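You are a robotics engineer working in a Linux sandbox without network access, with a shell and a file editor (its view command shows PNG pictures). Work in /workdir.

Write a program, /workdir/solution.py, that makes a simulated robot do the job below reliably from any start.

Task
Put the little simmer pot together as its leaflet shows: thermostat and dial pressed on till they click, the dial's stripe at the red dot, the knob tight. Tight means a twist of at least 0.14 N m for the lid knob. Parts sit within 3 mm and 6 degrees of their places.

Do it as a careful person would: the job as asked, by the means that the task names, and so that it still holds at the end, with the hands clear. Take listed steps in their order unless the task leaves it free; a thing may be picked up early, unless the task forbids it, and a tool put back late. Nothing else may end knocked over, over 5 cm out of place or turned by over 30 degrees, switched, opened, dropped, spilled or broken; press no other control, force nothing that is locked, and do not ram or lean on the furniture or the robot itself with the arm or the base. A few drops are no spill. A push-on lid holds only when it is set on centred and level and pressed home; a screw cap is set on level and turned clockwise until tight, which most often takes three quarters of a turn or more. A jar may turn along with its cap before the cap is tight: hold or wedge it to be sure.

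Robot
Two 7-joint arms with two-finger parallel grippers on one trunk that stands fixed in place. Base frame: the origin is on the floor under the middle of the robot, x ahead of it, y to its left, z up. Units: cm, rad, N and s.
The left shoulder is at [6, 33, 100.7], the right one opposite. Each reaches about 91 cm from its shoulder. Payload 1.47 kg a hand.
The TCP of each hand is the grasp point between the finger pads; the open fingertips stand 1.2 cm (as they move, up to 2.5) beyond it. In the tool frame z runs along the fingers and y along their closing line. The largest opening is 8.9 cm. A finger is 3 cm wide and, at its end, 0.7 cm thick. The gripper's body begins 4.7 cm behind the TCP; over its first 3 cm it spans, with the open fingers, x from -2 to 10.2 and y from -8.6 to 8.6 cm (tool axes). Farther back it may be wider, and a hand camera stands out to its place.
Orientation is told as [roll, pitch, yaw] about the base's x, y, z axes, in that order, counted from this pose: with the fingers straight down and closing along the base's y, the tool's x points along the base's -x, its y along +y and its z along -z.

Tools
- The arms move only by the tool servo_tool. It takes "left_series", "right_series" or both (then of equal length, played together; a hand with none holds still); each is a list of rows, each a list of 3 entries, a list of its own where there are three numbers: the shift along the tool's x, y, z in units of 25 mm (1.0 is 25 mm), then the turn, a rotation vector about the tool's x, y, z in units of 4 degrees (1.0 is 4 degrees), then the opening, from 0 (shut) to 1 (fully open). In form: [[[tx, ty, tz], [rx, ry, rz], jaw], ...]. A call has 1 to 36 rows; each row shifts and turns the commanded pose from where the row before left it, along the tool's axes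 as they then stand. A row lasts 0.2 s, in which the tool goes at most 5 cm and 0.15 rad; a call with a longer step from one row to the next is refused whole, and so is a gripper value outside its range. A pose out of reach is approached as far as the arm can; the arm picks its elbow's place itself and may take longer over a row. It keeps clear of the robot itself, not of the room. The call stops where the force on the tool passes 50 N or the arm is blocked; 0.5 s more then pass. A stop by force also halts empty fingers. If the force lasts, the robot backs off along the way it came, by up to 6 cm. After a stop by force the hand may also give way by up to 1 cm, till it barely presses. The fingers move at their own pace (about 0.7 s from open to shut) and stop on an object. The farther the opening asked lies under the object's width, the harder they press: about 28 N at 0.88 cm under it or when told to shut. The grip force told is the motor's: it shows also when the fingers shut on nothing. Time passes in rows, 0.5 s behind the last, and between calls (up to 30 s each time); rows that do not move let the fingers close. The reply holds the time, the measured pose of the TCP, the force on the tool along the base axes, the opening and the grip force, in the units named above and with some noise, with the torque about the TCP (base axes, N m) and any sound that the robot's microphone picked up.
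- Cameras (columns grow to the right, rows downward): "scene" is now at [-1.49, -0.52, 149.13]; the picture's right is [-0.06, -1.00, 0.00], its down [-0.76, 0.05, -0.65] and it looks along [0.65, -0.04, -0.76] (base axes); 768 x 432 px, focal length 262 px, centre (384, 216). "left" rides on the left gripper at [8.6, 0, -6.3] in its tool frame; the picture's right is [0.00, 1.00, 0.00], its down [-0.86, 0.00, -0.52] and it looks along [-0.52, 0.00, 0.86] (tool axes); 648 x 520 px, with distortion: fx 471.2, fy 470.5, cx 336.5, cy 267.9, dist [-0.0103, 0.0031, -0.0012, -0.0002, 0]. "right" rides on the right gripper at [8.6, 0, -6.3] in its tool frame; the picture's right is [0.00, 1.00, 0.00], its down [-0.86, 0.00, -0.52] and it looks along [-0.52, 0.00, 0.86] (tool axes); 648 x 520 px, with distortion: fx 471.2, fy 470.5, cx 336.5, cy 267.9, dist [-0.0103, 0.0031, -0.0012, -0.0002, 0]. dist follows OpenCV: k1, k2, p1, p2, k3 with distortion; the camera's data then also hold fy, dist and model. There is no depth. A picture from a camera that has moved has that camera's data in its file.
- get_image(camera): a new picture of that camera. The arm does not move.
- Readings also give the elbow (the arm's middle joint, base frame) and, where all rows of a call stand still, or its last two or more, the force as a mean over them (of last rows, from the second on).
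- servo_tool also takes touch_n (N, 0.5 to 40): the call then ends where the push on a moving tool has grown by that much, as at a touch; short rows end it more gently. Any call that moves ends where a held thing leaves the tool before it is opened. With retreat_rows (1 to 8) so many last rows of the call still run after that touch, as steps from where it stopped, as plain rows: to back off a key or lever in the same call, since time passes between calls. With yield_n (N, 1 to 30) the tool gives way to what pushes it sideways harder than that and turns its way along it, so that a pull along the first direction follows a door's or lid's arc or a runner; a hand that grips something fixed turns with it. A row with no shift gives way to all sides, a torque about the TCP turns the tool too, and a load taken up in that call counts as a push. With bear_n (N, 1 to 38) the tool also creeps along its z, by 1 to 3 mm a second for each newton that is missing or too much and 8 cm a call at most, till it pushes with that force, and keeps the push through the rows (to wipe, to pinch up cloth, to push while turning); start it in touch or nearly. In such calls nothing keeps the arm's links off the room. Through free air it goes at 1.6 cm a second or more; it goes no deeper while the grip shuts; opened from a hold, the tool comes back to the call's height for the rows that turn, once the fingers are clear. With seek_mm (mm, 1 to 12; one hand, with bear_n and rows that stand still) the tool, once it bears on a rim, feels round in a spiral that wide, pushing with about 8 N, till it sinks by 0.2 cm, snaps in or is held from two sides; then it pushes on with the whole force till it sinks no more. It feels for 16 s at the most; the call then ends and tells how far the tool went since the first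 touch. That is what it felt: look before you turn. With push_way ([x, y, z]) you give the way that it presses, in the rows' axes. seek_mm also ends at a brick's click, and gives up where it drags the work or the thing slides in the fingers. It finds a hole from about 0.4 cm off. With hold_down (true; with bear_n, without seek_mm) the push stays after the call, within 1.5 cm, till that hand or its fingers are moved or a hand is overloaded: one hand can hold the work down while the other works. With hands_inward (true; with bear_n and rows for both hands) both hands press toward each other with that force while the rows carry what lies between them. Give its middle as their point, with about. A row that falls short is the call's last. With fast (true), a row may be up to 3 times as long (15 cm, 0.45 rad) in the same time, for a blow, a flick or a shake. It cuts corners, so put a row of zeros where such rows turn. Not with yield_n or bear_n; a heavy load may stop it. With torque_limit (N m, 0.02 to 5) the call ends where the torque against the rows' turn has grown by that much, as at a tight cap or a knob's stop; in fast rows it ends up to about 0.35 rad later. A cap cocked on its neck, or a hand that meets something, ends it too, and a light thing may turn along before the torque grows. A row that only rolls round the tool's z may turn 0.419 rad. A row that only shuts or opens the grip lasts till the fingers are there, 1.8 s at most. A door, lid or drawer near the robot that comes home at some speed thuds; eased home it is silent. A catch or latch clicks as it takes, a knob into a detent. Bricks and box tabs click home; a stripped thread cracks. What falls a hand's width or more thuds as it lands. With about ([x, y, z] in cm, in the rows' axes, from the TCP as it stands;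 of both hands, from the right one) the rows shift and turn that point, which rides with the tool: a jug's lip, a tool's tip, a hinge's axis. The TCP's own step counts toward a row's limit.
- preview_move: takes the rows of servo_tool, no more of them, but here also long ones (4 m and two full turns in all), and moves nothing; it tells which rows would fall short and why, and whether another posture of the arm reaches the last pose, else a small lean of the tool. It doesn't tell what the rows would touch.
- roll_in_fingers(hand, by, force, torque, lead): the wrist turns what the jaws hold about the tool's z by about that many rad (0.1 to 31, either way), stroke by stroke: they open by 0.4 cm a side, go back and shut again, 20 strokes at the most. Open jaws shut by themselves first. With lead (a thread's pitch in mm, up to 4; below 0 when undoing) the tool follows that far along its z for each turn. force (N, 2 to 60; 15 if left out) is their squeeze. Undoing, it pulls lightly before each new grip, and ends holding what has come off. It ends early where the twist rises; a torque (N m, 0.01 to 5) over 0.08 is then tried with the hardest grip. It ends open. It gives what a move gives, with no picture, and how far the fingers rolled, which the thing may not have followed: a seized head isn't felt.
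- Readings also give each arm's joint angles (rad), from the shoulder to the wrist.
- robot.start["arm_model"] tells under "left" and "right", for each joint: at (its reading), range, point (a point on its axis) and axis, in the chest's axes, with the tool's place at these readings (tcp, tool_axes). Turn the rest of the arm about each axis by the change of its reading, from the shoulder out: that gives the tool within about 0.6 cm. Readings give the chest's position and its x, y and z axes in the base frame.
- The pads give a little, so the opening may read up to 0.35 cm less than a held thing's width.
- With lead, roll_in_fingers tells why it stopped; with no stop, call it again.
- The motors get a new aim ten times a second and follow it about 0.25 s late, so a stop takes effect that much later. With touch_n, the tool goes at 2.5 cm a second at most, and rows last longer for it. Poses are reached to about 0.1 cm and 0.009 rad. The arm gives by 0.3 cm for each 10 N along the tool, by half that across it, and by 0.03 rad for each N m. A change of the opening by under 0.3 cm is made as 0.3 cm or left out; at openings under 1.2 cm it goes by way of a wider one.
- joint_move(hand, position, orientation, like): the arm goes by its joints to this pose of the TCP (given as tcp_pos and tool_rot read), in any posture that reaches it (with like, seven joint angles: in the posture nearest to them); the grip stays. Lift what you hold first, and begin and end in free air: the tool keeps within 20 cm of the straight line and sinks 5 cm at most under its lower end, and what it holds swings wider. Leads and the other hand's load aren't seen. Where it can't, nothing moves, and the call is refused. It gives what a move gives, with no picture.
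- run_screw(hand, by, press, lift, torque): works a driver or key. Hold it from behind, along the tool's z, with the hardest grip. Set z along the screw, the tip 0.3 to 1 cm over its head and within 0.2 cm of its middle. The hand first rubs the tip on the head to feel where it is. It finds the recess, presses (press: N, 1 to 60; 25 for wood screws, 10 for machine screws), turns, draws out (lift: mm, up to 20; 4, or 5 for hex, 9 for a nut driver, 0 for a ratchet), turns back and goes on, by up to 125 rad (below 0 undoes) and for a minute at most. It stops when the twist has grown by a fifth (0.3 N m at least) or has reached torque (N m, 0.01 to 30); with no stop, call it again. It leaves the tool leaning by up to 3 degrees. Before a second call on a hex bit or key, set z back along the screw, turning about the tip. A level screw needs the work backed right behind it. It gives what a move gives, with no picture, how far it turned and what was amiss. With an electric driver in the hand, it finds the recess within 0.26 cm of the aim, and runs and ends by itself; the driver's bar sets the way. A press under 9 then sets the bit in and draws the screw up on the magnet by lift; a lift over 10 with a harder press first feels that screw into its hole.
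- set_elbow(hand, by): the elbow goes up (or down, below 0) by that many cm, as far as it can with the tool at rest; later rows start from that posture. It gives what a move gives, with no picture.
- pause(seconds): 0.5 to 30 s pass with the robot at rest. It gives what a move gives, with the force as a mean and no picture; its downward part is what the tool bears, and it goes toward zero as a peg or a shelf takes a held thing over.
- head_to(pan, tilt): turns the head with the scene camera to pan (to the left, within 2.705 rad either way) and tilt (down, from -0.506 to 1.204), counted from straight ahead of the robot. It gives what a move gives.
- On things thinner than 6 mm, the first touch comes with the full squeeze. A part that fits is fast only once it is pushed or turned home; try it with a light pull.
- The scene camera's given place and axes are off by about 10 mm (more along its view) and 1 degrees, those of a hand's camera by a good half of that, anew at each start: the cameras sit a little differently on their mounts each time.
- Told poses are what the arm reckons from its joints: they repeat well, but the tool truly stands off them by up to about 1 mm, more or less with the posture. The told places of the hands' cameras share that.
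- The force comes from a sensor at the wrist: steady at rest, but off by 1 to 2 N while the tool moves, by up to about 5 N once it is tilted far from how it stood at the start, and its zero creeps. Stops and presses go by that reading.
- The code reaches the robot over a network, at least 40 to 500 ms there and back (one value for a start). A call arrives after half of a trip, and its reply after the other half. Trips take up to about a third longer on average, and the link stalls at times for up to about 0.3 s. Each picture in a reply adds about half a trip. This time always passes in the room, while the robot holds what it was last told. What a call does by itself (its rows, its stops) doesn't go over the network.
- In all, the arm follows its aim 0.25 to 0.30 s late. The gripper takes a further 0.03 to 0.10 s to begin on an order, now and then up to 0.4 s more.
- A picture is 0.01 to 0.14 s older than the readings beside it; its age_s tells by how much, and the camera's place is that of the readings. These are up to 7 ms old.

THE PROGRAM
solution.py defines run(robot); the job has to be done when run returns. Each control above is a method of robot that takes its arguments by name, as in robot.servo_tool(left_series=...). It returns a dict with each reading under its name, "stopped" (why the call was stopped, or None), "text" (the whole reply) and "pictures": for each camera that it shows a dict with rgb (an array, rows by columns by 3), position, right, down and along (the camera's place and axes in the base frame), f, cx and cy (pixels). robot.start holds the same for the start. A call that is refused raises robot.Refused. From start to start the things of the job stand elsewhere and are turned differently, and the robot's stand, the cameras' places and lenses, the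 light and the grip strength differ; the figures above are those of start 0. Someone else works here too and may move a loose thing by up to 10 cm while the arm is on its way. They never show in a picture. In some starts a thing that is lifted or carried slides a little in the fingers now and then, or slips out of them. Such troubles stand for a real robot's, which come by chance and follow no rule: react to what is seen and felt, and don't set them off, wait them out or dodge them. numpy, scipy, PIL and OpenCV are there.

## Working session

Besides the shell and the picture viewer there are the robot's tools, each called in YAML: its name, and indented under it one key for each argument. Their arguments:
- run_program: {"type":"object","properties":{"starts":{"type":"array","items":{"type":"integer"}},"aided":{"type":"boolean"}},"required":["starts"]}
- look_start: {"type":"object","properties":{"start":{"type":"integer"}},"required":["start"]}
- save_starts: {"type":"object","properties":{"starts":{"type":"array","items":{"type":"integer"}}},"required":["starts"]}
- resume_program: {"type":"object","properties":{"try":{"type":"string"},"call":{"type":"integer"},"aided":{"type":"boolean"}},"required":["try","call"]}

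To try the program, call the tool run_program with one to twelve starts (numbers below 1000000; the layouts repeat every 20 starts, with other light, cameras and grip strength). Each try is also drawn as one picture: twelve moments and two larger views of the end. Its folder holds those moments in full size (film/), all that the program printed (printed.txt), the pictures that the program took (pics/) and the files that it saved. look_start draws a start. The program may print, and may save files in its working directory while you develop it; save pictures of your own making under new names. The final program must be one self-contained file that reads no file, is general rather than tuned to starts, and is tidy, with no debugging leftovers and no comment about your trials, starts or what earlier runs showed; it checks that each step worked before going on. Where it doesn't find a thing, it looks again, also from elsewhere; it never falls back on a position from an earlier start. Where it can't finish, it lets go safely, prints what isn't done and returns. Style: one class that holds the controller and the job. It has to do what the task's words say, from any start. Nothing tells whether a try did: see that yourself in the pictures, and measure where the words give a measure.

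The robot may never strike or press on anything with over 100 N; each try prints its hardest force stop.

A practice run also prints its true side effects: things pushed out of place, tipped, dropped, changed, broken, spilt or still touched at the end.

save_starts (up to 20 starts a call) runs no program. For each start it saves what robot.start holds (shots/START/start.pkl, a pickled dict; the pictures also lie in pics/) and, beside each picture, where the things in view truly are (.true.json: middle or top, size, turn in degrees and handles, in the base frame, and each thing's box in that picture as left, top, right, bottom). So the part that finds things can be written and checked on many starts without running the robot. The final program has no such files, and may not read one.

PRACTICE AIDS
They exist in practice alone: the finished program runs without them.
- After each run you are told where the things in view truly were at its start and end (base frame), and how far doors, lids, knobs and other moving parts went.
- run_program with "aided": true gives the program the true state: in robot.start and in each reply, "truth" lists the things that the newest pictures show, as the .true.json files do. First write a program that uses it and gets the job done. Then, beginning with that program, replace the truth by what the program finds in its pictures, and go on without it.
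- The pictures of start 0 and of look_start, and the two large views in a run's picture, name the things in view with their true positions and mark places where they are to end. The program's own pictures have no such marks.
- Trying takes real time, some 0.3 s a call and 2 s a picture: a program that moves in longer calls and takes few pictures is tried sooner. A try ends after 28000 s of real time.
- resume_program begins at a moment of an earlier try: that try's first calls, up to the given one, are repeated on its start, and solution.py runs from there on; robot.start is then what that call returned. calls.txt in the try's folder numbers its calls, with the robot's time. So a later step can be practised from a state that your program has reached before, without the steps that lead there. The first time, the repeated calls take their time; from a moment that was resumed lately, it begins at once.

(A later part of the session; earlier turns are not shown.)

```bash
cd /workdir && cat src/a_geom.py src/b_parts.py src/d_arm.py
```

```text
"""Puts the little simmer pot together in the order of its leaflet.

Every part is known by its shape.  The shapes are fitted to the edges in the hand cameras' pictures to
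find the parts on the table, in the fingers and on the pot, and they serve to keep the hands clear.
Lengths are in cm, angles in rad, poses are 4 x 4 matrices.  A hand's pose has its origin at the TCP, z
pointing back along the fingers, y along their closing line and x away from the camera.
"""
import re
from contextlib import suppress
from functools import cache, partial
from itertools import product
from types import SimpleNamespace as Record

import cv2
import numpy as np
from numpy import pi
from numpy.linalg import inv, norm
from scipy.optimize import least_squares
from scipy.spatial.transform import Rotation

# ---------------------------------------------------------------------------------------------- poses


def wrap(angle, period=2 * pi):
    return (angle + period / 2) % period - period / 2


def frame(position=(0, 0, 0), yaw=0.0, pitch=0.0, roll=0.0):
    (cy, cp, cr), (sy, sp, sr) = np.cos([yaw, pitch, roll]), np.sin([yaw, pitch, roll])
    return np.array([[cy * cp, cy * sp * sr - sy * cr, cy * sp * cr + sy * sr, position[0]],
                     [sy * cp, sy * sp * sr + cy * cr, sy * sp * cr - cy * sr, position[1]],
                     [-sp, cp * sr, cp * cr, position[2]], [0, 0, 0, 1]])


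def nudge(change):
    """The pose given by a shift and a rotation vector."""
    pose = frame(change[:3])
    pose[:3, :3] = cv2.Rodrigues(np.array(change[3:], float))[0]
    return pose


def shifted(pose, x=0.0, y=0.0, z=0.0):
    return frame((x, y, z)) @ pose


def turn_of(pose):
    return Rotation.from_matrix(pose[:3, :3]).as_rotvec()


def between(a, b, share):
    """The pose that lies a share of the way from a to b."""
    step = inv(a) @ b
    return a @ nudge(share * np.r_[step[:3, 3], turn_of(step)])


def heading(pose):
    return np.arctan2(-pose[0, 1], pose[1, 1])


def tilt(pose):
    return np.arccos(np.clip(pose[2, 2], -1, 1))


def apply(pose, points):
    return np.asarray(points, float) @ pose[:3, :3].T + pose[:3, 3]


def apart(a, b):
    """The level distance between two poses."""
    return norm(a[:2, 3] - b[:2, 3])


def polar(radius, angle):
    return radius * np.cos(angle), radius * np.sin(angle)


# --------------------------------------------------------------------------------------------- shapes
# A solid is a row: is it round, middle x, y, outer radius or half length, bore or half width, foot, top.
# An edge is a set of rows: point, tangent, outward direction of its rounding, radius of the rounding.


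def tube(radius, foot, top, bore=0.0, at=(0, 0)):
    return [1, *at, radius, bore, foot, top]


def box(x0, x1, y0, y1, foot, top):
    return [0, (x0 + x1) / 2, (y0 + y1) / 2, abs(x1 - x0) / 2, abs(y1 - y0) / 2, foot, top]


def ring(radius, z, rounding=0.0, up=1, at=(0, 0)):
    angles = np.linspace(0, 2 * pi, int(np.clip(radius * 42, 12, 96)), endpoint=False)
    out = np.c_[np.cos(angles), np.sin(angles), up + 0 * angles]
    points = out * (radius, radius, 0) + (*at, z) - out * rounding
    return np.c_[points, -out[:, 1], out[:, 0], 0 * angles, out, rounding + 0 * angles]


def line(a, b, rounding=0.0, out=(0, 0, 0)):
    """A straight edge; with a rounding but no outward direction, the two flanks of a rod."""
    a, b, out = np.array([a, b, out], float)
    count = int(np.clip(norm(b - a) / 0.17, 3, 20))
    points = a + np.outer((np.arange(count) + 0.5) / count, b - a) - out * rounding
    return np.c_[points, np.tile([*(b - a) / norm(b - a), *out, rounding], (count, 1))]


def flanks(radius, foot, top, at=(0, 0)):
    return line((*at, foot), (*at, top), radius)


def box_edges(x0, x1, y0, y1, foot, top, rounding=0.0):
    ends = np.sort([[x0, x1], [y0, y1], [foot, top]])
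    edges = []
    for axis, i, j in product(range(3), (-1, 1), (-1, 1)):
        out, along = np.roll([0, i, j], axis), np.eye(3)[axis]
        middle = ends.mean(1) + out * (ends[:, 1] - ends[:, 0]) / 2
        half = along * (np.ptp(ends[axis]) / 2 - rounding)
        edges.append(line(middle - half, middle + half, rounding, out))
    return np.vstack(edges)


def outline_at(x0, x1, y0, y1, z):
    corners = [(x0, y0, z), (x1, y0, z), (x1, y1, z), (x0, y1, z)]
    return np.vstack([line(corners[i - 1], corners[i]) for i in range(4)])


def distance(solids, points):
    """How far each point lies outside the nearest of the solids."""
    is_round, cx, cy, a, b, foot, top = solids.T[:, :, None]
    x, y, z = points[:, 0] - cx, points[:, 1] - cy, points[:, 2]
    radius = np.hypot(x, y)
    level = np.where(is_round, np.maximum(radius - a, np.where(b > 0, b - radius, -9)),
                     np.maximum(abs(x) - a, abs(y) - b))
    return np.maximum(level, np.maximum(foot - z, z - top)).min(0)


def corners(solids):
    """The corners of a box round each of the solids."""
    return np.array([(x + i * a, y + j * (a if is_round else b), z) for is_round, x, y, a, b, *ends in solids
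                     for i, j, z in product((-1, 1), (-1, 1), ends)])


def bounds(solids):
    """One box round all the solids."""
    half = np.c_[solids[:, 3], np.where(solids[:, 0], solids[:, 3], solids[:, 4])]
    (x0, y0), (x1, y1) = (solids[:, 1:3] - half).min(0), (solids[:, 1:3] + half).max(0)
    return np.array([box(x0, x1, y0, y1, solids[:, 5].min(), solids[:, 6].max())])


def hidden(solids, points, eye, grow):
    """Which of the points the solids, grown a little, hide from the eye."""
    is_round, cx, cy, a, b, foot, top = solids.T[:, :, None]
    x, y, z = points[:, 0] - cx, points[:, 1] - cy, points[:, 2]
    dx, dy, dz = (eye - points + 1e-7).T

    def slab(offset, rate, half):
        return -offset / rate - half / abs(rate), -offset / rate + half / abs(rate)

    def disc(radius):
        rate = dx * dx + dy * dy
        middle = -(x * dx + y * dy) / rate
        half = np.sqrt(np.maximum(middle ** 2 - (x * x + y * y - radius ** 2) / rate, 0))
        return middle - half, middle + half

    high, outer, inner = slab(z - (foot + top) / 2, dz, (top - foot) / 2 + grow), disc(a + grow), disc(b - grow)
    long, wide = slab(x, dx, a + grow), slab(y, dy, b + grow)
    enter = np.maximum(np.maximum(high[0], 0), np.where(is_round, outer[0], np.maximum(long[0], wide[0])))
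    leave = np.minimum(np.minimum(high[1], 1), np.where(is_round, outer[1], np.minimum(long[1], wide[1])))
    in_bore = (is_round > 0) & (b > 0) & (enter >= inner[0]) & (leave <= inner[1])
    return ((enter < leave) & ~in_bore).any(0)


UPRIGHT, ON_SIDE, ON_TOP = (0, 0), (pi / 2, 0), (pi, 0)


def shape(solids, rounds=(), marks=(), period=0.0, rims=(), tint='grey', rests=(), lean=0.3,
          play=(0.04, 0.03, 0.2, 0.005, 0.05, 0.02), **more):
    """A part.

    rounds: its edges that look alike at any turn;  marks: those that tell its turn, which repeats after `period`
    rims: the radii of its circles at the height `rim_z`;  least: the share of its edges that has to be found
    tint: its colour, seen round the circle `patch` (radius, z);  play: how it tends to shift in the fingers
    rests: the ways (pitch, turn about its own axis) other than upright in which it may come to lie
    lean: how far from such a rest it may be let go and still fall into it
    """
    solids = np.array(solids, float)
    rounds, marks = (np.vstack([np.zeros((0, 10)), *edges]) for edges in (rounds, marks))
    edges = np.vstack([rounds, marks])
    return Record(solids=solids, rounds=rounds, marks=marks, edges=edges, period=period, rims=rims, tint=tint,
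                  rests=[UPRIGHT, *rests], lean=lean, play=play, height=solids[:, 6].max(),
                  radius=norm(edges[:, :2], axis=1).max(), **more)


def all_round(width, z, aside=0.0):
    """The grasps of a round part: where the fingertips' middle goes, and how wide the part is there."""
    return [(frame(yaw=yaw) @ frame((0, y, z)), width) for yaw in TURNS for y in {-aside, aside}]


def middle_of(part, pose):
    return apply(pose, (0, 0, part.height / 2))


TURNS = np.arange(24) * pi / 12
POSTS = [polar(3.6, k * 2 * pi / 3) for k in range(3)]
DIAL_PIN = (-9.7, 0)
PINS = [(at, 3.0, 5.43) for at in POSTS] + [((0, 0), 3.0, 3.99), (DIAL_PIN, 2.1, 3.08)]
PANEL = box_edges(-13.37, -6, -3.96, 3.96, 0, 2.1, 0.47)
SHELL_FITTINGS = [(side * a, side * b, -half, half, foot, top) for side in (-1, 1) for a, b, half, foot, top in (
    (6.8, 8.54, 1.58, 7.5, 7.68), (7.69, 7.99, 1.18, 7.68, 9.45), (6.9, 8.15, 0.44, 0, 1.1))]

SOCKET = np.vstack(4 * [ring(0.34, 0)])
RIM_PLAY = (0.04, 0.04, 0.2, 0.02, 0.04, 0.015)

SHAPES = {
    'base': shape(
        [tube(7.7, 0, 2.0), tube(6.63, 0, 2.73), tube(6.44, 0, 2.98), box(-13.37, -6, -3.96, 3.96, 0, 2.1)]
        + [tube(0.29, foot, top, at=at) for at, foot, top in PINS]
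        + [box(i * 0.5, i * 1.25, j * 7.2, j * 8.35, 0, 3.4) for i in (-1, 1) for j in (-1, 1)],
        rounds=[ring(7.7, 2.0), ring(6.63, 2.73), ring(6.44, 2.98)],
        marks=[PANEL[PANEL[:, 8] >= 0], ring(0.25, 2.16, at=(-11.65, 0))]
        + [edge for at, foot, top in PINS for edge in (flanks(0.29, foot + 0.3, top, at), ring(0.29, top, at=at))],
        period=2 * pi, rims=(7.7,), rim_z=2.0, patch=(5, 3), least=0.45),
    'dial': shape(
        [tube(1.4, 0, 1.53), tube(1.27, 0, 1.8)],
        rounds=[ring(1.4, 1.53), ring(1.27, 1.8), ring(1.4, 0), flanks(1.4, 0.1, 1.53), SOCKET],
        marks=[outline_at(0.1, 1.46, -0.19, 0.19, 1.81)]
        + [line((1.46, y, 0.4), (1.46, y, 1.7)) for y in (-0.19, 0.19)],
        period=2 * pi, rims=(1.36,), rim_z=1.6, tint='orange', patch=(1.2, 0.9), least=0.35,
        grasps=all_round(2.8, 0.45), rests=(ON_SIDE, ON_TOP)),
    'shield': shape(
        [tube(6.11, 0, 1.42, 5.8), tube(6.11, 0, 0.13, 1.1)],
        rounds=[ring(6.11, 1.42), ring(5.8, 1.42), ring(6.11, 0), ring(5.8, 0.13), ring(1.1, 0.13)],
        marks=[ring(0.38, 0.13, at=at) for at in POSTS],
        period=2 * pi / 3, rims=(6.11, 5.8), rim_z=1.42, tint='gold', patch=(2.4, 0.2), least=0.38,
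        grasps=all_round(0.4, 0.42, 5.95), play=RIM_PLAY),
    'thermostat': shape(
        [tube(0.99, 0, 2.2), tube(0.89, 0, 2.59)],
        rounds=[ring(0.99, 0), ring(0.99, 2.2), ring(0.89, 2.59), flanks(0.99, 0, 2.2), SOCKET],
        rims=(0.95,), rim_z=2.5, tint='blue', patch=(0.8, 0.3), least=0.5,
        grasps=all_round(2.0, 0.9), rests=(ON_SIDE, ON_TOP)),
    'spacer': shape(
        [tube(0.8, 0, 1.8, 0.36)],
        rounds=[ring(0.8, 1.8), ring(0.36, 1.8), ring(0.8, 0), flanks(0.8, 0, 1.8)],
        rims=(0.8, 0.36), rim_z=1.8, patch=(0.58, 1.8), least=0.5, grasps=all_round(1.6, 0.5), rests=(ON_SIDE,), lean=0.5),
    'plate': shape(
        [tube(5.6, 0, 2.1, 5.3), tube(5.6, 0, 0.69, 1.13)],
        rounds=[ring(5.6, 2.1), ring(5.3, 2.1), ring(5.6, 0), ring(5.3, 0.69), ring(1.13, 0.69)],
        marks=[ring(0.375, 0.69, at=at) for at in POSTS],
        period=2 * pi / 3, rims=(5.6, 5.3), rim_z=2.1, patch=(2.4, 0.7), least=0.38,
        grasps=all_round(0.4, 0.98, 5.45), play=RIM_PLAY),
    'shell': shape(
        [tube(7.0, 0.2, 10.28, 6.68)] + [box(*size) for size in SHELL_FITTINGS],
        rounds=[ring(7.0, 10.28), ring(6.68, 10.28), ring(7.0, 0.2), ring(6.68, 0.2), flanks(7.0, 0.2, 10.28)],
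        marks=[box_edges(*size) for size in SHELL_FITTINGS],
        period=pi, rims=(7.0, 6.68), rim_z=10.28, patch=(6.84, 10.28), least=0.33,
        grasps=all_round(0.4, 8.0, 6.84), play=RIM_PLAY),
    'handle': shape(
        [box(-1.83, -0.45, -1.67, 1.67, 0, 1.98), box(-0.52, 1.78, -2.07, 2.07, 0, 2.0)],
        marks=[box_edges(-1.83, -0.57, -1.67, 1.67, 0, 1.98), box_edges(-0.52, 1.78, -2.07, 2.07, 0, 2.0, 0.52),
               outline_at(-1.42, -0.98, -1.24, 1.24, 1.98)],
        period=2 * pi, rim_z=1.2, patch=(1.2, 1.5), least=0.55,
        grasps=[(frame((0.63, 0, 0.5), yaw), 4.1) for yaw in (0, pi)]
        + [(frame((0, 0, 0.5), yaw), 3.6) for yaw in (-pi / 2, pi / 2)],
        rests=(ON_SIDE, (pi / 2, pi / 2), (pi / 2, pi))),
    'crock': shape(
        [tube(7.39, 7.3, 7.76, 5.8), tube(6.1, 4, 7.76, 5.5), tube(5.0, 0, 4)],
        rounds=[ring(7.39, 7.76), ring(5.63, 7.98), ring(5.89, 8.16)],
        rims=(7.39, 5.63), rim_z=7.85, tint='dark', patch=(5.0, 7.9), least=0.38,
        grasps=all_round(2.0, 6.5, 6.43), play=(0.04, 0.05, 0.2, 0.08, 0.04, 0.02)),
    'lid': shape(
        [tube(6.42, 0.6, 0.75, 5.2), tube(1.1, 2.4, 3.66), tube(0.3, 3.6, 4.8)],
        rounds=[ring(6.42, 0.93), ring(5.2, 0.76), ring(1.1, 3.66)],
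        rims=(6.42, 5.2), rim_z=0.85, patch=(5.8, 0.85), least=0.48, grasps=all_round(2.2, 2.55)),
    'knob': shape(
        [tube(1.6, 1.49, 2.47), tube(1.4, 1.49, 2.7), tube(1.05, 0, 1.49)],
        rounds=[ring(1.6, 2.47), ring(1.4, 2.7), ring(1.6, 1.49), ring(1.05, 0), flanks(1.6, 1.49, 2.47),
                flanks(1.05, 0, 1.49), SOCKET],
        rims=(1.6,), rim_z=2.2, patch=(1.0, 2.6), least=0.5,
        grasps=all_round(3.2, 1.1), rests=(ON_SIDE, (1.22, 0), ON_TOP)),
}
LEAFLET_WIDTH = 42.0
LEAFLET = np.array([box(z / 2 - 1.2, 19, -23.5, 23.5, 0, z + 2) for z in range(0, 25, 2)])


def step(kind, host, seat, depth, finish=None):
    """A step of the leaflet: a part goes to a seat on its host, the last `depth` cm straight down."""
    return Record(kind=kind, host=host, seat=seat, depth=depth, finish=finish)


STEPS = [step('dial', 'base', frame((*DIAL_PIN, 2.3), pi), 1.0, 'click'),
         step('shield', 'base', frame((0, 0, 3.0)), 2.7),
         step('thermostat', 'base', frame((0, 0, 3.1)), 1.2, 'click'),
         *[step('spacer', 'base', frame((*at, 3.17)), 2.5) for at in POSTS],
         step('plate', 'base', frame((0, 0, 4.97)), 0.8),
         step('shell', 'base', frame((0, 0, 2.17), pi / 2), 5.0),
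         *[step('handle', 'shell', frame(yaw=yaw) @ frame((9.02, 0, 7.7)), 2.7) for yaw in (0, pi)],
         step('crock', 'shell', frame((0, 0, 3.5)), 7.2),
         step('lid', 'crock', frame((0, 0, 7.3)), 1.0),
         step('knob', 'lid', frame((0, 0, 4.1)), 0.8, 'screw')]
COUNTS = {kind: sum(each.kind == kind for each in STEPS) for kind in SHAPES}
PADS = (0, 0, -1.6)
SPARE_OPENING = 1.3


def fingertip(width):
    """How far the fingertips stand beyond the TCP at an opening."""
    return np.sqrt(5.5 ** 2 - (width / 2 - 0.9035) ** 2) - 3.004


def hand_solids(width):
    """Finger plates, their backs and links, then body, the box on its back and camera."""
    tip, half = fingertip(width), width / 2
    fingers = [box(-x, x, side * half, side * (half + thick), foot, top) for side in (-1, 1)
               for x, thick, foot, top in ((1.5, 0.7, -tip, 4 - tip), (0.8, 1.3, 0.75 - tip, 3), (1, 2.8, 2.4, 4),
                                           (1, 4.3, 3.7, 7))]
    return np.array(fingers + [box(-3, 3, -4.7, 4.7, 4.6, 14), box(3, 5.3, -2, 2, 7.5, 12),
                               box(-10.2, -6.5, -1.8, 1.8, 4.7, 9)])


@cache
def hand_points(width):
    """Points all over a hand, closer together on its fingers."""
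    points = []
    for _, x, y, a, b, foot, top in hand_solids(width):
        ends = ((x - a, x + a), (y - b, y + b), (foot, top))
        spacing = 0.55 if foot < 2 else 1.6
        points += product(*(np.linspace(low, high, int((high - low) / spacing) + 2) for low, high in ends))
    return np.array(points)


def overlap(a, b):
    """Whether two things claim the same place on the table."""
    span = norm(middle_of(a.part, a.pose)[:2] - middle_of(b.part, b.pose)[:2])
    return span < 0.85 * sum(max(thing.part.rims, default=1.7) for thing in (a, b))


@cache
def resting(kind, pitch, turn):
    """The pose of a part that is tipped over by the pitch and touches the table, with its middle over the origin."""
    part, pose = SHAPES[kind], frame(pitch=pitch) @ frame(yaw=turn)
    lowest = apply(pose, corners(part.solids))[:, 2].min() if pitch else 0
    return shifted(pose, -middle_of(part, pose)[0], 0, -lowest)


def rest_of(thing):
    return max(thing.part.rests, key=lambda rest: resting(thing.kind, *rest)[2, :3] @ thing.pose[2, :3])


@cache
def grips_of(kind, rest):
    """The poses, in a part's own frame, in which a hand can take it, each with the part's width there and
    with a cost where the fingertips reach only a little way past its middle."""
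    part, lying, tipped = SHAPES[kind], np.eye(4), rest[0] > 0
    grasps = product(part.grasps, (0, 0.15, 0.3, 0.45, 0.6, 0.75, -0.15, -0.3))
    if tipped:
        lying = resting(kind, *rest)
        x, y, _ = apply(lying, corners(part.solids)).T
        across = [(frame((x.min() + up, 0, 0.3), yaw), np.ptp(y)) for up in (1.3, 1.6, 2.0) for yaw in (0, pi)]
        others = [(frame((aside, 0, 0.3), yaw), np.ptp(y)) for aside in (-1, -0.4) for yaw in (0, pi)]
        if rest != ON_TOP:
            others += [(frame((0, aside, 0.3), yaw), part.height) for aside in (-0.8, 0, 0.8) for yaw in (-pi / 2, pi / 2)]
        grasps = [*product(across, (-0.6, -0.45, -0.3, -0.15, 0, 0.2, 0.45, 0.7, 0.85, 1)),
                  *product(others, (-0.3, 0, 0.2, 0.45, 0.7))]
    grips, waist = [], np.outer(np.linspace(*part.solids[0, 5:], 7), (0, 0, 1))
    for (place, width), pitch in grasps:
        rise = fingertip(width) * np.cos(pitch) + 1.5 * abs(np.sin(pitch))
        grip = inv(lying) @ place @ frame((1.4 * np.sin(pitch), 0, rise), pitch=pitch)
        x, _, z = apply(inv(grip), waist).T
        depth = np.minimum(z + fingertip(width), 1.5 - abs(x)).max() + 0.4 * (width == part.height) if tipped else 1
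        if depth > 0.2 and distance(part.solids, apply(grip, hand_points(round(width + SPARE_OPENING, 1)))).min() > 0.15:
            grips.append((grip, width, 3 * max(0.6 - depth, 0)))
    return grips


# ----------------------------------------------------------------------------------------------- arms

SIDES = {'right': -1, 'left': 1}
FLIP = np.diag([-1.0, 1, -1, 1])
FULLY_OPEN = 8.9
CAMERA, SIGHT = np.array((-8.615, 0, 6.3)), np.array((0.517, 0, -0.856))
JOINT_LOW, JOINT_HIGH = np.array((-2.9, -1.9, -1, 0.3, -2.2, 0.3, -2.8)), np.array((2.9, 1.9, 1, 3.0, 2.2, 2.9, 2.8))
LONGEST_REACH = 63.3


def make_arm(start, hand):
    model, chest = start['arm_model'][hand], frame(start['chest position'])
    chest[:3, :3] = np.array(start['chest axes']).T
    tool = frame(model['tcp'])
    tool[:3, :3] = np.array(model['tool_axes']).T
    points = apply(chest, model['point'])
    return Record(side=SIDES[hand], joints=np.array(model['at']), points=points, shoulder=points[0],
                  axes=np.array(model['axis']) @ chest[:3, :3].T, pose=chest @ tool @ FLIP)


def arm_at(arm, joints):
    """The hand's pose at these joint angles, and a point and the axis of each joint."""
    moved, points, axes = np.eye(4), [], []
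    for point, axis, angle in zip(arm.points, arm.axes, joints - arm.joints):
        points.append(apply(moved, point))
        axes.append(moved[:3, :3] @ axis)
        turn = nudge((*point, *axis * angle))
        turn[:3, 3] -= turn[:3, :3] @ point
        moved = moved @ turn
    return moved @ arm.pose, np.array(points), np.array(axes)


def bearing(arm, point):
    return np.arctan2(point[1] - arm.shoulder[1], point[0] - arm.shoulder[0])


def stretch(arm, pose):
    """About how far the wrist is from the shoulder, and how far it is rolled, with the hand at a pose."""
    x, y, z = apply(inv(pose), arm.shoulder)
    return np.hypot(np.hypot(x, y) - 7.6, z - 24.7), arm.side * np.arctan2(-y, x)


def posture(arm, pose):
    """Joint angles for a pose with the elbow above the arm's line, or None."""
    length, roll = stretch(arm, pose)
    if length > LONGEST_REACH + 1:
        return None
    joints = np.array((-arm.side * bearing(arm, pose[:3, 3]), 0.1, 0, 1.7, 0, 1.3, roll))
    for _ in range(40):
        reached, points, axes = arm_at(arm, joints)
        miss = np.r_[pose[:3, 3] - reached[:3, 3], 30 * turn_of(pose @ inv(reached))]
        if abs(miss).max() < 0.05:
            joints[6] = wrap(joints[6])
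            inside = (joints > JOINT_LOW).all() and (joints < JOINT_HIGH).all()
            return joints if inside and norm(points[5] - arm.shoulder) < LONGEST_REACH else None
        slopes = np.c_[np.cross(axes, reached[:3, 3] - points), 30 * axes].T * (np.arange(7) != 2)
        change = np.linalg.solve(slopes.T @ slopes + 0.3 * np.eye(7), slopes.T @ miss)
        joints += change / max(1, abs(change).max() / 0.4)
    return None


def swing(start, end):
    return np.linspace(start, end, int(abs(end - start).max() / 0.12) + 2)


def arm_balls(arm, joints):
    """Balls (middle, radius) that hold the forearm, which bulges to its right, and the wrist."""
    pose, points, axes = arm_at(arm, joints)
    elbow, wrist = points[3], points[5]
    right = -axes[3] * np.sign(axes[3] @ np.cross((0, 0, 1), wrist - arm.shoulder))
    middles = [elbow + 6.1 * right, (elbow + wrist) / 2 + 4.9 * right, elbow, (elbow + wrist) / 2, wrist,
               *apply(pose, [(0, 0, 17), (0, 0, 24)])]
    return np.c_[middles, (7, 7, 7, 7, 7, 5, 5.5)]


def aimed_at(point, span, yaw, pitch):
    """The pose of a hand whose camera looks at the point from that far."""
    return frame(point, yaw, pitch) @ frame(-CAMERA - span * SIGHT)


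def told_offset(views):
    """The shift between the frames in which a hand and its camera are told; the camera may sit anywhere on its axis."""
    slopes = np.vstack([np.c_[np.eye(3), view.told[:3, 2]] for view in views])
    gaps = np.concatenate([apply(view.hand, CAMERA) - view.told[:3, 3] for view in views])
    return np.linalg.lstsq(slopes, gaps, rcond=None)[0][:3]


def fingertips_on(point, yaw, pitch, width):
    """The pose of a hand whose lowest fingertip edge has its middle at the point."""
    return frame(point, yaw, pitch) @ frame((-1.5 * np.sign(pitch), 0, fingertip(width)))


def arm_solids(arm, pose, width):
    """A hand and its arm as obstacles."""
    tubes = [tube(radius, z - radius, z + radius, at=(x, y)) for x, y, z, radius in arm_balls(arm, posture(arm, pose))]
    return [(hand_solids(width), pose), (np.array(tubes), np.eye(4))]


def rows_along(start, legs, jaw):
    """Rows for servo_tool that go straight to each (pose, longest shift of a row) in turn."""
    rows = []
    for goal, stride in legs:
        whole = inv(start) @ goal
        count = int(max(norm(whole[:3, 3]) / stride, norm(turn_of(whole)) / 0.1)) + 1
        poses = [between(start, goal, k / count) @ FLIP for k in range(count + 1)]
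        for move in (inv(a) @ b for a, b in zip(poses, poses[1:])):
            rows.append([(move[:3, 3] / 2.5).tolist(), (turn_of(move) / np.radians(4)).tolist(), jaw])
        start = goal
    return rows
```

```bash
cd /workdir && cat src/c_vision.py
```

```text
# --------------------------------------------------------------------------------------------- vision


def make_view(picture, hand, width):
    """A picture freed of distortion, with its edges and the told camera pose."""
    lens = np.array([[picture['f'], 0, picture['cx']], [0, picture.get('fy', picture['f']), picture['cy']], [0, 0, 1]])
    size = picture['rgb'].shape[1::-1]
    maps = cv2.initUndistortRectifyMap(lens, np.array(picture.get('dist', np.zeros(5))), None, lens, size, cv2.CV_32F)
    rgb = cv2.remap(picture['rgb'].astype(np.float32), *maps, cv2.INTER_CUBIC, borderMode=cv2.BORDER_REPLICATE)
    rgb = cv2.GaussianBlur(np.maximum(rgb, 0), (0, 0), 0.75)
    told = frame(picture['position'])
    told[:3, :3] = Rotation.from_matrix(np.c_[picture['right'], picture['down'], picture['along']]).as_matrix()
    tensor = edge_tensor(rgb)
    return Record(rgb=cv2.convertScaleAbs(rgb), lens=lens, told=told, tensor=tensor, field=edge_field(tensor),
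                  hand=hand, blockers=[(hand_solids(width)[:8], hand)])


def hue_of(view):
    """Red and blue against green, as logarithms."""
    log = np.log(cv2.GaussianBlur(np.float32(view.rgb), (0, 0), 0.9) + 4)
    return log[..., ::2] - log[..., 1:2]


def correct(view, camera):
    """Sets the view's true pose and sorts its colours, given how the camera sits and how it renders grey."""
    red, blue = cv2.split(hue_of(view) - np.float32(camera.cast))
    light = view.rgb[..., 1]
    wood = (red > 0.09) & (red < 0.38) & (blue < -0.24) & (blue > -0.75)
    grey = (abs(red) < 0.13) & (abs(blue) < 0.2)
    view.tints = {'wood': wood, 'grey': grey, 'dark': grey & (light < 0.67 * np.median(light[wood | grey])),
                  'orange': (red > 0.4) & (blue < -0.45), 'blue': (blue > 0.2) & (red < -0.12),
                  'gold': (red < 0.34) & ((blue < -0.52) | (light > 200))}
    view.pose = frame(camera.offset) @ view.told @ camera.mount
    return view


def edge_tensor(rgb):
    """Products of the colour gradients, relative to the local brightness."""
    bright = cv2.GaussianBlur(rgb.mean(2), (0, 0), 5)[..., None] + 30
    gx, gy = (cv2.Sobel(rgb, -1, *way) / (8 * bright) for way in ((1, 0), (0, 1)))
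    return np.dstack([(gx * gx).mean(2), (gx * gy).mean(2), (gy * gy).mean(2)])


def edge_field(tensor):
    """Edge directions as doubled angles, of length near 1 on a clear edge and near 0 elsewhere."""
    xx, xy, yy = cv2.split(tensor)
    return np.dstack([xx - yy, 2 * xy]) / (xx + yy + FAINT_EDGE ** 2)[..., None]


FAINT_EDGE = 0.022


def doubled(normals):
    return np.stack([normals[..., 0] ** 2 - normals[..., 1] ** 2, 2 * normals[..., 0] * normals[..., 1]], -1)


def project(view, points):
    seen = apply(inv(view.pose), points) @ view.lens.T
    return seen[..., :2] / np.maximum(seen[..., 2:], 0.5)


def on_level(view, pixel, z):
    """The point at height z that a pixel shows."""
    ray = view.pose[:3, :3] @ inv(view.lens) @ (*pixel, 1)
    return view.pose[:3, 3] + ray * (z - view.pose[2, 3]) / ray[2]


def sample(image, pixels):
    return cv2.remap(np.asarray(image, np.float32), np.float32(pixels), None, cv2.INTER_LINEAR)


def in_sight(view, points, blockers=()):
    pixels = project(view, points)
    seen = ((pixels > 4) & (pixels < np.array(view.rgb.shape[1::-1]) - 5)).all(1)
    for solids, pose in [*view.blockers, *blockers]:
        local = inv(pose)
        seen &= ~hidden(solids, apply(local, points), apply(local, view.pose[:3, 3]), 0.12)
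    return seen


def contour(view, part, edges, pose, blockers=()):
    """The points of a part's edges that the view shows, in the part's frame, and their normals in the picture."""
    eye = apply(inv(pose), view.pose[:3, 3])
    side = np.cross(edges[:, 3:6], edges[:, :3] - eye)
    side /= norm(side, axis=1)[:, None]
    side, edges = np.vstack([side, -side[edges[:, 9] > 0]]), np.vstack([edges, edges[edges[:, 9] > 0]])
    points, out, rounding = edges[:, :3] + side * edges[:, 9:], edges[:, 6:9], edges[:, 9]
    rod = ~out.any(1)
    seen = (rounding == 0) | rod | ((side * out).sum(1) > 0.93)
    seen &= ~hidden(part.solids, points, eye, -0.05 - np.where(rod, 0, 0.35 * rounding))
    seen &= in_sight(view, apply(pose, points), blockers)
    points, tangents = points[seen], edges[seen, 3:6]
    along = project(view, apply(pose, points + 0.01 * tangents)) - project(view, apply(pose, points))
    return points, along[:, ::-1] * (1, -1) / norm(along, axis=1)[:, None]


def match(view, pixels, normals, reach):
    """For each pixel, how far along its normal the best edge lies, and how clear that edge is."""
    steps = np.arange(-reach - 1, reach + 1.1, 0.5)
    xx, xy, yy = np.moveaxis(sample(view.tensor, pixels[:, None] + steps[:, None] * normals[:, None]), 2, 0)
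    nx, ny = normals.T[:, :, None]
    power = xx * nx * nx + 2 * xy * nx * ny + yy * ny * ny
    strength = cv2.GaussianBlur(np.maximum(power, 0) / np.sqrt(xx + yy + 1e-9), (5, 1), 0.9)
    before, here, after = strength[:, :-2], strength[:, 1:-1], strength[:, 2:]
    clear = np.where((here > before) & (here >= after), here ** 2 / (here ** 2 + FAINT_EDGE ** 2), 0)
    best = np.arange(len(pixels)), (clear * here ** 0.3 * np.exp(-(steps[1:-1] / reach) ** 2)).argmax(1)
    bend = np.minimum(before[best] - 2 * here[best] + after[best], -1e-9)
    return steps[1:-1][best[1]] + 0.25 * np.clip((before[best] - after[best]) / bend, -1, 1), clear[best]


def fit(view, part, pose, slack, pivot=None, blockers=(), edges=None, reaches=(4, 2.5, 1.5)):
    """Moves a part's pose onto the edges of the view.  `slack` tells how freely it may shift along and turn
    about the axes of `pivot`.  Returns the pose and the share of its visible edges that were found."""
    edges = part.edges if edges is None else edges
    pivot = frame(pose[:3, 3]) if pivot is None else pivot
    slack, change, score = np.array(slack, float), np.zeros(6), 0.0

    def posed(amounts):
        return pivot @ nudge(amounts * slack) @ inv(pivot) @ pose

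    for reach in reaches:
        points, normals = contour(view, part, edges, posed(change), blockers)
        if len(points) < 12:
            return pose, 0.0

        def across(amounts):
            return (project(view, apply(posed(amounts), points)) * normals).sum(1)

        offsets, clear = match(view, project(view, apply(posed(change), points)), normals, reach)
        start = across(change)
        slopes = np.array([across(change + step) - start for step in 0.01 * np.eye(6)]).T / 0.01
        step, miss = np.zeros(6), offsets
        for scale in (reach, reach / 2, reach / 3, reach / 3):
            weighted = slopes.T * clear / (1 + (miss / scale) ** 2) ** 2 / 2
            step = np.linalg.solve(weighted @ slopes + np.eye(6), weighted @ offsets - change)
            miss = offsets - slopes @ step
        change = change + step
        score = np.mean(clear * np.exp(-(miss / 1.3) ** 2))
    return posed(change), score


def search(view, part, edges, poses, reach, blockers=()):
    """Tries each pose with level shifts up to `reach`.  Returns (score, pose) pairs, the best first."""
    middle = middle_of(part, poses[0])
    size = view.lens[0, 0] / norm(middle - view.pose[:3, 3])
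    stride = max(1.0, reach * size / 8)
    steps = np.arange(-round(reach * size / stride), round(reach * size / stride) + 1) * stride
    shifts = np.array(list(product(steps, steps)))
    field = cv2.GaussianBlur(view.field, (0, 0), 0.6 * stride)
    found = []
    for pose in poses:
        points, normals = contour(view, part, edges, pose, blockers)
        if len(points) > 5:
            pixels = project(view, apply(pose, points))
            scores = (sample(field, pixels + shifts[:, None]) * doubled(normals)).sum((1, 2)) / (len(points) + 6)
            moved = on_level(view, project(view, middle) + shifts[scores.argmax()], middle[2])
            found.append((scores.max(), shifted(pose, *(moved - middle))))
    return sorted(found, key=lambda pair: -pair[0])


def from_above(view, image, corner, cell, size, z):
    """The image laid on the level z, as a grid indexed [y, x] that begins at `corner`."""
    grid = np.array([[cell, 0, corner[0]], [0, cell, corner[1]], [0, 0, z], [0, 0, 1]])
    return cv2.warpPerspective(np.asarray(image, np.float32), view.lens @ inv(view.pose)[:3] @ grid, size,
                               flags=cv2.INTER_LINEAR | cv2.WARP_INVERSE_MAP)


def candidates(view, part, z, area, by_rims):
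    """The places within area (x0, x1, y0, y1) at level z that look most like the part's circles, or its colour."""
    cell = 0.1 if by_rims and part.radius < 3 else 0.2
    margin = part.radius + 1.5
    corner = np.array(area[::2]) - margin
    size = tuple(int((area[i + 1] - area[i] + 2 * margin) / cell) for i in (0, 2))
    tint = from_above(view, view.tints[part.tint], corner, cell, size, z)
    if by_rims:
        blur = max(0.3, 0.4 * cell * view.lens[0, 0] / (view.pose[2, 3] - z))
        flat = from_above(view, cv2.GaussianBlur(np.float32(view.rgb), (0, 0), blur), corner, cell, size, z)
        field = edge_field(edge_tensor(cv2.GaussianBlur(flat, (0, 0), 0.7)))
        offsets = np.stack(np.meshgrid(*2 * [np.arange(-int(margin / cell), int(margin / cell) + 1)]), -1) * cell
        radius = norm(offsets, axis=2) + 1e-9
        band = sum(np.exp(-((radius - rim) / cell) ** 2) / rim for rim in part.rims)
        kernel = doubled(offsets / radius[..., None]) * (band / band.sum())[..., None]
        score = sum(cv2.filter2D(field[..., i], -1, kernel[..., i]) for i in (0, 1))
        score *= np.minimum(0.4 + 4 * cv2.GaussianBlur(tint, (0, 0), part.radius / cell), 1)
    else:
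        spread = 0.45 * part.radius / cell
        score = cv2.GaussianBlur(tint, (0, 0), spread) - cv2.GaussianBlur(tint, (0, 0), 2.5 * spread)
    span = int(1 / cell) * 2 + 1
    rows, columns = np.nonzero((score == cv2.dilate(score, np.ones((span, span)))) & (score > 0.14))
    places = corner + cell * np.c_[columns, rows][np.argsort(-score[rows, columns])]
    return places[((places > area[::2]) & (places < area[1::2])).all(1)]


ON_TABLE = (1, 1, 0, 0, 0, 0.3)
SCATTER = np.random.default_rng(0).normal(size=(3000, 6)) * np.linspace(0.7, 3, 3000)[:, None]


def settle_on_edges(view, part, pose, reach, blockers=(), turn_known=False, slack=ON_TABLE):
    """Fits a part that rests near the pose, in any turn about the vertical."""
    def best_turns(edges, about, period, step, shift, count):
        angles = np.arange(-2, 3) * step if turn_known else np.arange(0, period, step)
        turned = [about @ frame(yaw=angle) @ inv(about) @ pose for angle in angles]
        sectors = {}
        for _, start in search(view, part, edges, turned, shift, blockers):
            sectors.setdefault(round(turn_of(start @ inv(pose))[2] * 2), start)
        return list(sectors.values())[:count]

    if abs(pose[2, 2]) > 0.9 and len(part.rounds):
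        for _, start in search(view, part, part.rounds, [pose], reach, blockers):
            pose, _ = fit(view, part, start, (1, 1, 0, 0, 0, 0), None, blockers, part.rounds)
        starts = [pose]
        if len(part.marks):
            step = 0.09 if part.radius < 3 else 0.045
            starts = [start for shift in (0, 0.12 * part.radius)
                      for start in best_turns(part.marks, frame(pose[:3, 3]), part.period, step, shift, 2)]
    else:
        starts = best_turns(part.edges, frame(middle_of(part, pose)), 2 * pi, pi / 30, max(reach, 0.6), 5)
    fits = [fit(view, part, start, slack, None, blockers) for start in starts]
    return max(fits, key=lambda pair: pair[1] * (1 + tint_share(view, part, pair[0], blockers)), default=(pose, 0.0))


def fit_freely(view, part, pose, slack, pivot, blockers=()):
    """Like `fit`, but it also begins from the most promising of many poses scattered widely round the given one."""
    points, normals = contour(view, part, part.edges, pose, blockers)
    if len(points) < 12:
        return pose, 0.0
    few = slice(None, None, len(points) // 200 + 1)
    local, normals, changes = apply(inv(pivot) @ pose, points[few]), normals[few], SCATTER * slack
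    pixels = project(view, apply(pivot, local + changes[:, None, :3] + np.cross(changes[:, None, 3:], local)))
    promise = (sample(cv2.GaussianBlur(view.field, (0, 0), 2), pixels) * doubled(normals)).sum((1, 2))
    starts = [pose] + [pivot @ nudge(changes[k]) @ inv(pivot) @ pose for k in np.argsort(-promise)[:8]]
    fits = [fit(view, part, start, slack, pivot, blockers, reaches=(6, 4, 2.5)) for start in starts]

    def merit(pair):
        change = inv(pivot) @ pair[0] @ inv(pose) @ pivot
        return pair[1] - 0.04 * np.log1p(norm(np.r_[change[:3, 3], turn_of(change)] / slack) ** 2 / 5)

    return fit(view, part, max(fits, key=merit)[0], slack, pivot, blockers, reaches=(2.5, 1.5))


def settle_roughly(view, part, pose, reach, turn_known):
    """The same for a camera whose place is known only roughly."""
    return max((settle_on_edges(view, part, shifted(pose, z=z), reach, (), turn_known, (1, 1, 1, 0.02, 0.02, 0.3))
                for z in np.arange(-3, 4) * 0.6), key=lambda pair: pair[1])


def tint_share(view, part, pose, blockers=(), patch=None):
    """How much of a circle (radius, z) on the part shows its colour."""
    body = apply(pose, ring(*patch or part.patch)[:, :3])
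    body = body[in_sight(view, body, blockers)]
    return sample(view.tints[part.tint], project(view, body)[None]).mean() if len(body) else 0.0


def sight_share(view, part, pose, blockers=()):
    return in_sight(view, apply(pose, part.edges[:, :3]), blockers).mean()


def calibrate(views, part, poses):
    """From the part's pose in each view, finds where it truly stands and how the camera sits on its mount."""
    first, unknowns = poses[0], np.zeros(10)

    def solution(values):
        return frame(first[:3, 3] + values[:3], heading(first) + values[3]), nudge(values[4:])

    def misses(values):
        pose, mount = solution(values)
        for view in views:
            view.pose = view.told @ mount
        return np.concatenate([values[4:] / (0.5, 0.5, 0.5, 0.02, 0.02, 0.02)] + [
            clear * ((project(view, apply(pose, points)) * normals).sum(1) - found)
            for view, points, normals, found, clear in matches])

    for reach in (2, 4, 2):
        matches = []
        for view, pose in zip(views, poses):
            points, normals = contour(view, part, part.edges, pose)
            pixels = project(view, apply(pose, points))
            offsets, clear = match(view, pixels, normals, reach)
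            matches.append((view, points, normals, (pixels * normals).sum(1) + offsets, clear))
        for loss in ('soft_l1', 'cauchy'):
            unknowns = least_squares(misses, unknowns, loss=loss).x
        error = np.median(abs(misses(unknowns)))
        poses = [solution(unknowns)[0]] * len(views)
    return *solution(unknowns), error


def bare_table(views, corner, cell, size, z):
    """A grid of the level z: 1 where wood was seen, -1 where only something else was, else 0."""
    wood = sum(from_above(view, cv2.blur(np.float32(view.tints['wood']), (3, 3)), corner, cell, size, z)
               for view in views)
    seen = sum(from_above(view, np.ones_like(view.tints['wood']), corner, cell, size, z) for view in views)
    return np.where(seen > 0.9, 2 * np.minimum(wood, 1) - 1, 0).astype(np.float32)


def map_table(views, base):
    """The table's area (x0, x1, y0, y1) and the pose of the middle of the leaflet's foot."""
    cell, half = 0.5, 140
    offsets = (np.arange(2 * half + 1) - half) * cell
    bare = bare_table(views, base[:2, 3] + offsets[0], cell, (len(offsets),) * 2, base[2, 3])

    def brink(profile, side, nearest, farthest):
        fall = side * np.convolve(profile, np.repeat((-1, 1), 6), 'same')
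        return offsets[np.where((side * offsets > nearest) & (side * offsets < farthest), fall, -99).argmax()] - cell / 2

    front = brink(bare[abs(offsets) < 40].mean(0), -1, 15, 40)
    right, left = (brink(bare[:, abs(offsets) < 15].mean(1), side, 35, 65) for side in (-1, 1))
    x, y = np.meshgrid(*2 * [offsets[abs(offsets) < LEAFLET_WIDTH / 2 + 4]])
    best = []
    for yaw in np.arange(-0.24, 0.25, 0.02):
        behind, along = x * np.cos(yaw) + y * np.sin(yaw), abs(y * np.cos(yaw) - x * np.sin(yaw))
        foot = np.where(along < LEAFLET_WIDTH / 2, -np.sign(behind), 2.0 * (behind > 0)) * (abs(behind) < 2.5)
        score = cv2.filter2D(bare, -1, foot) - 1e6 * ~np.outer(abs(offsets) < 20, (offsets > 8) & (offsets < 35))
        row, column = np.unravel_index(score.argmax(), score.shape)
        best.append((score.max(), offsets[column], offsets[row], yaw))
    _, ahead, aside, yaw = max(best)
    return (np.array((front, ahead + 20, right, left)) + np.repeat(base[:2, 3], 2),
            frame(base[:3, 3] + (ahead, aside, 0), yaw))
```

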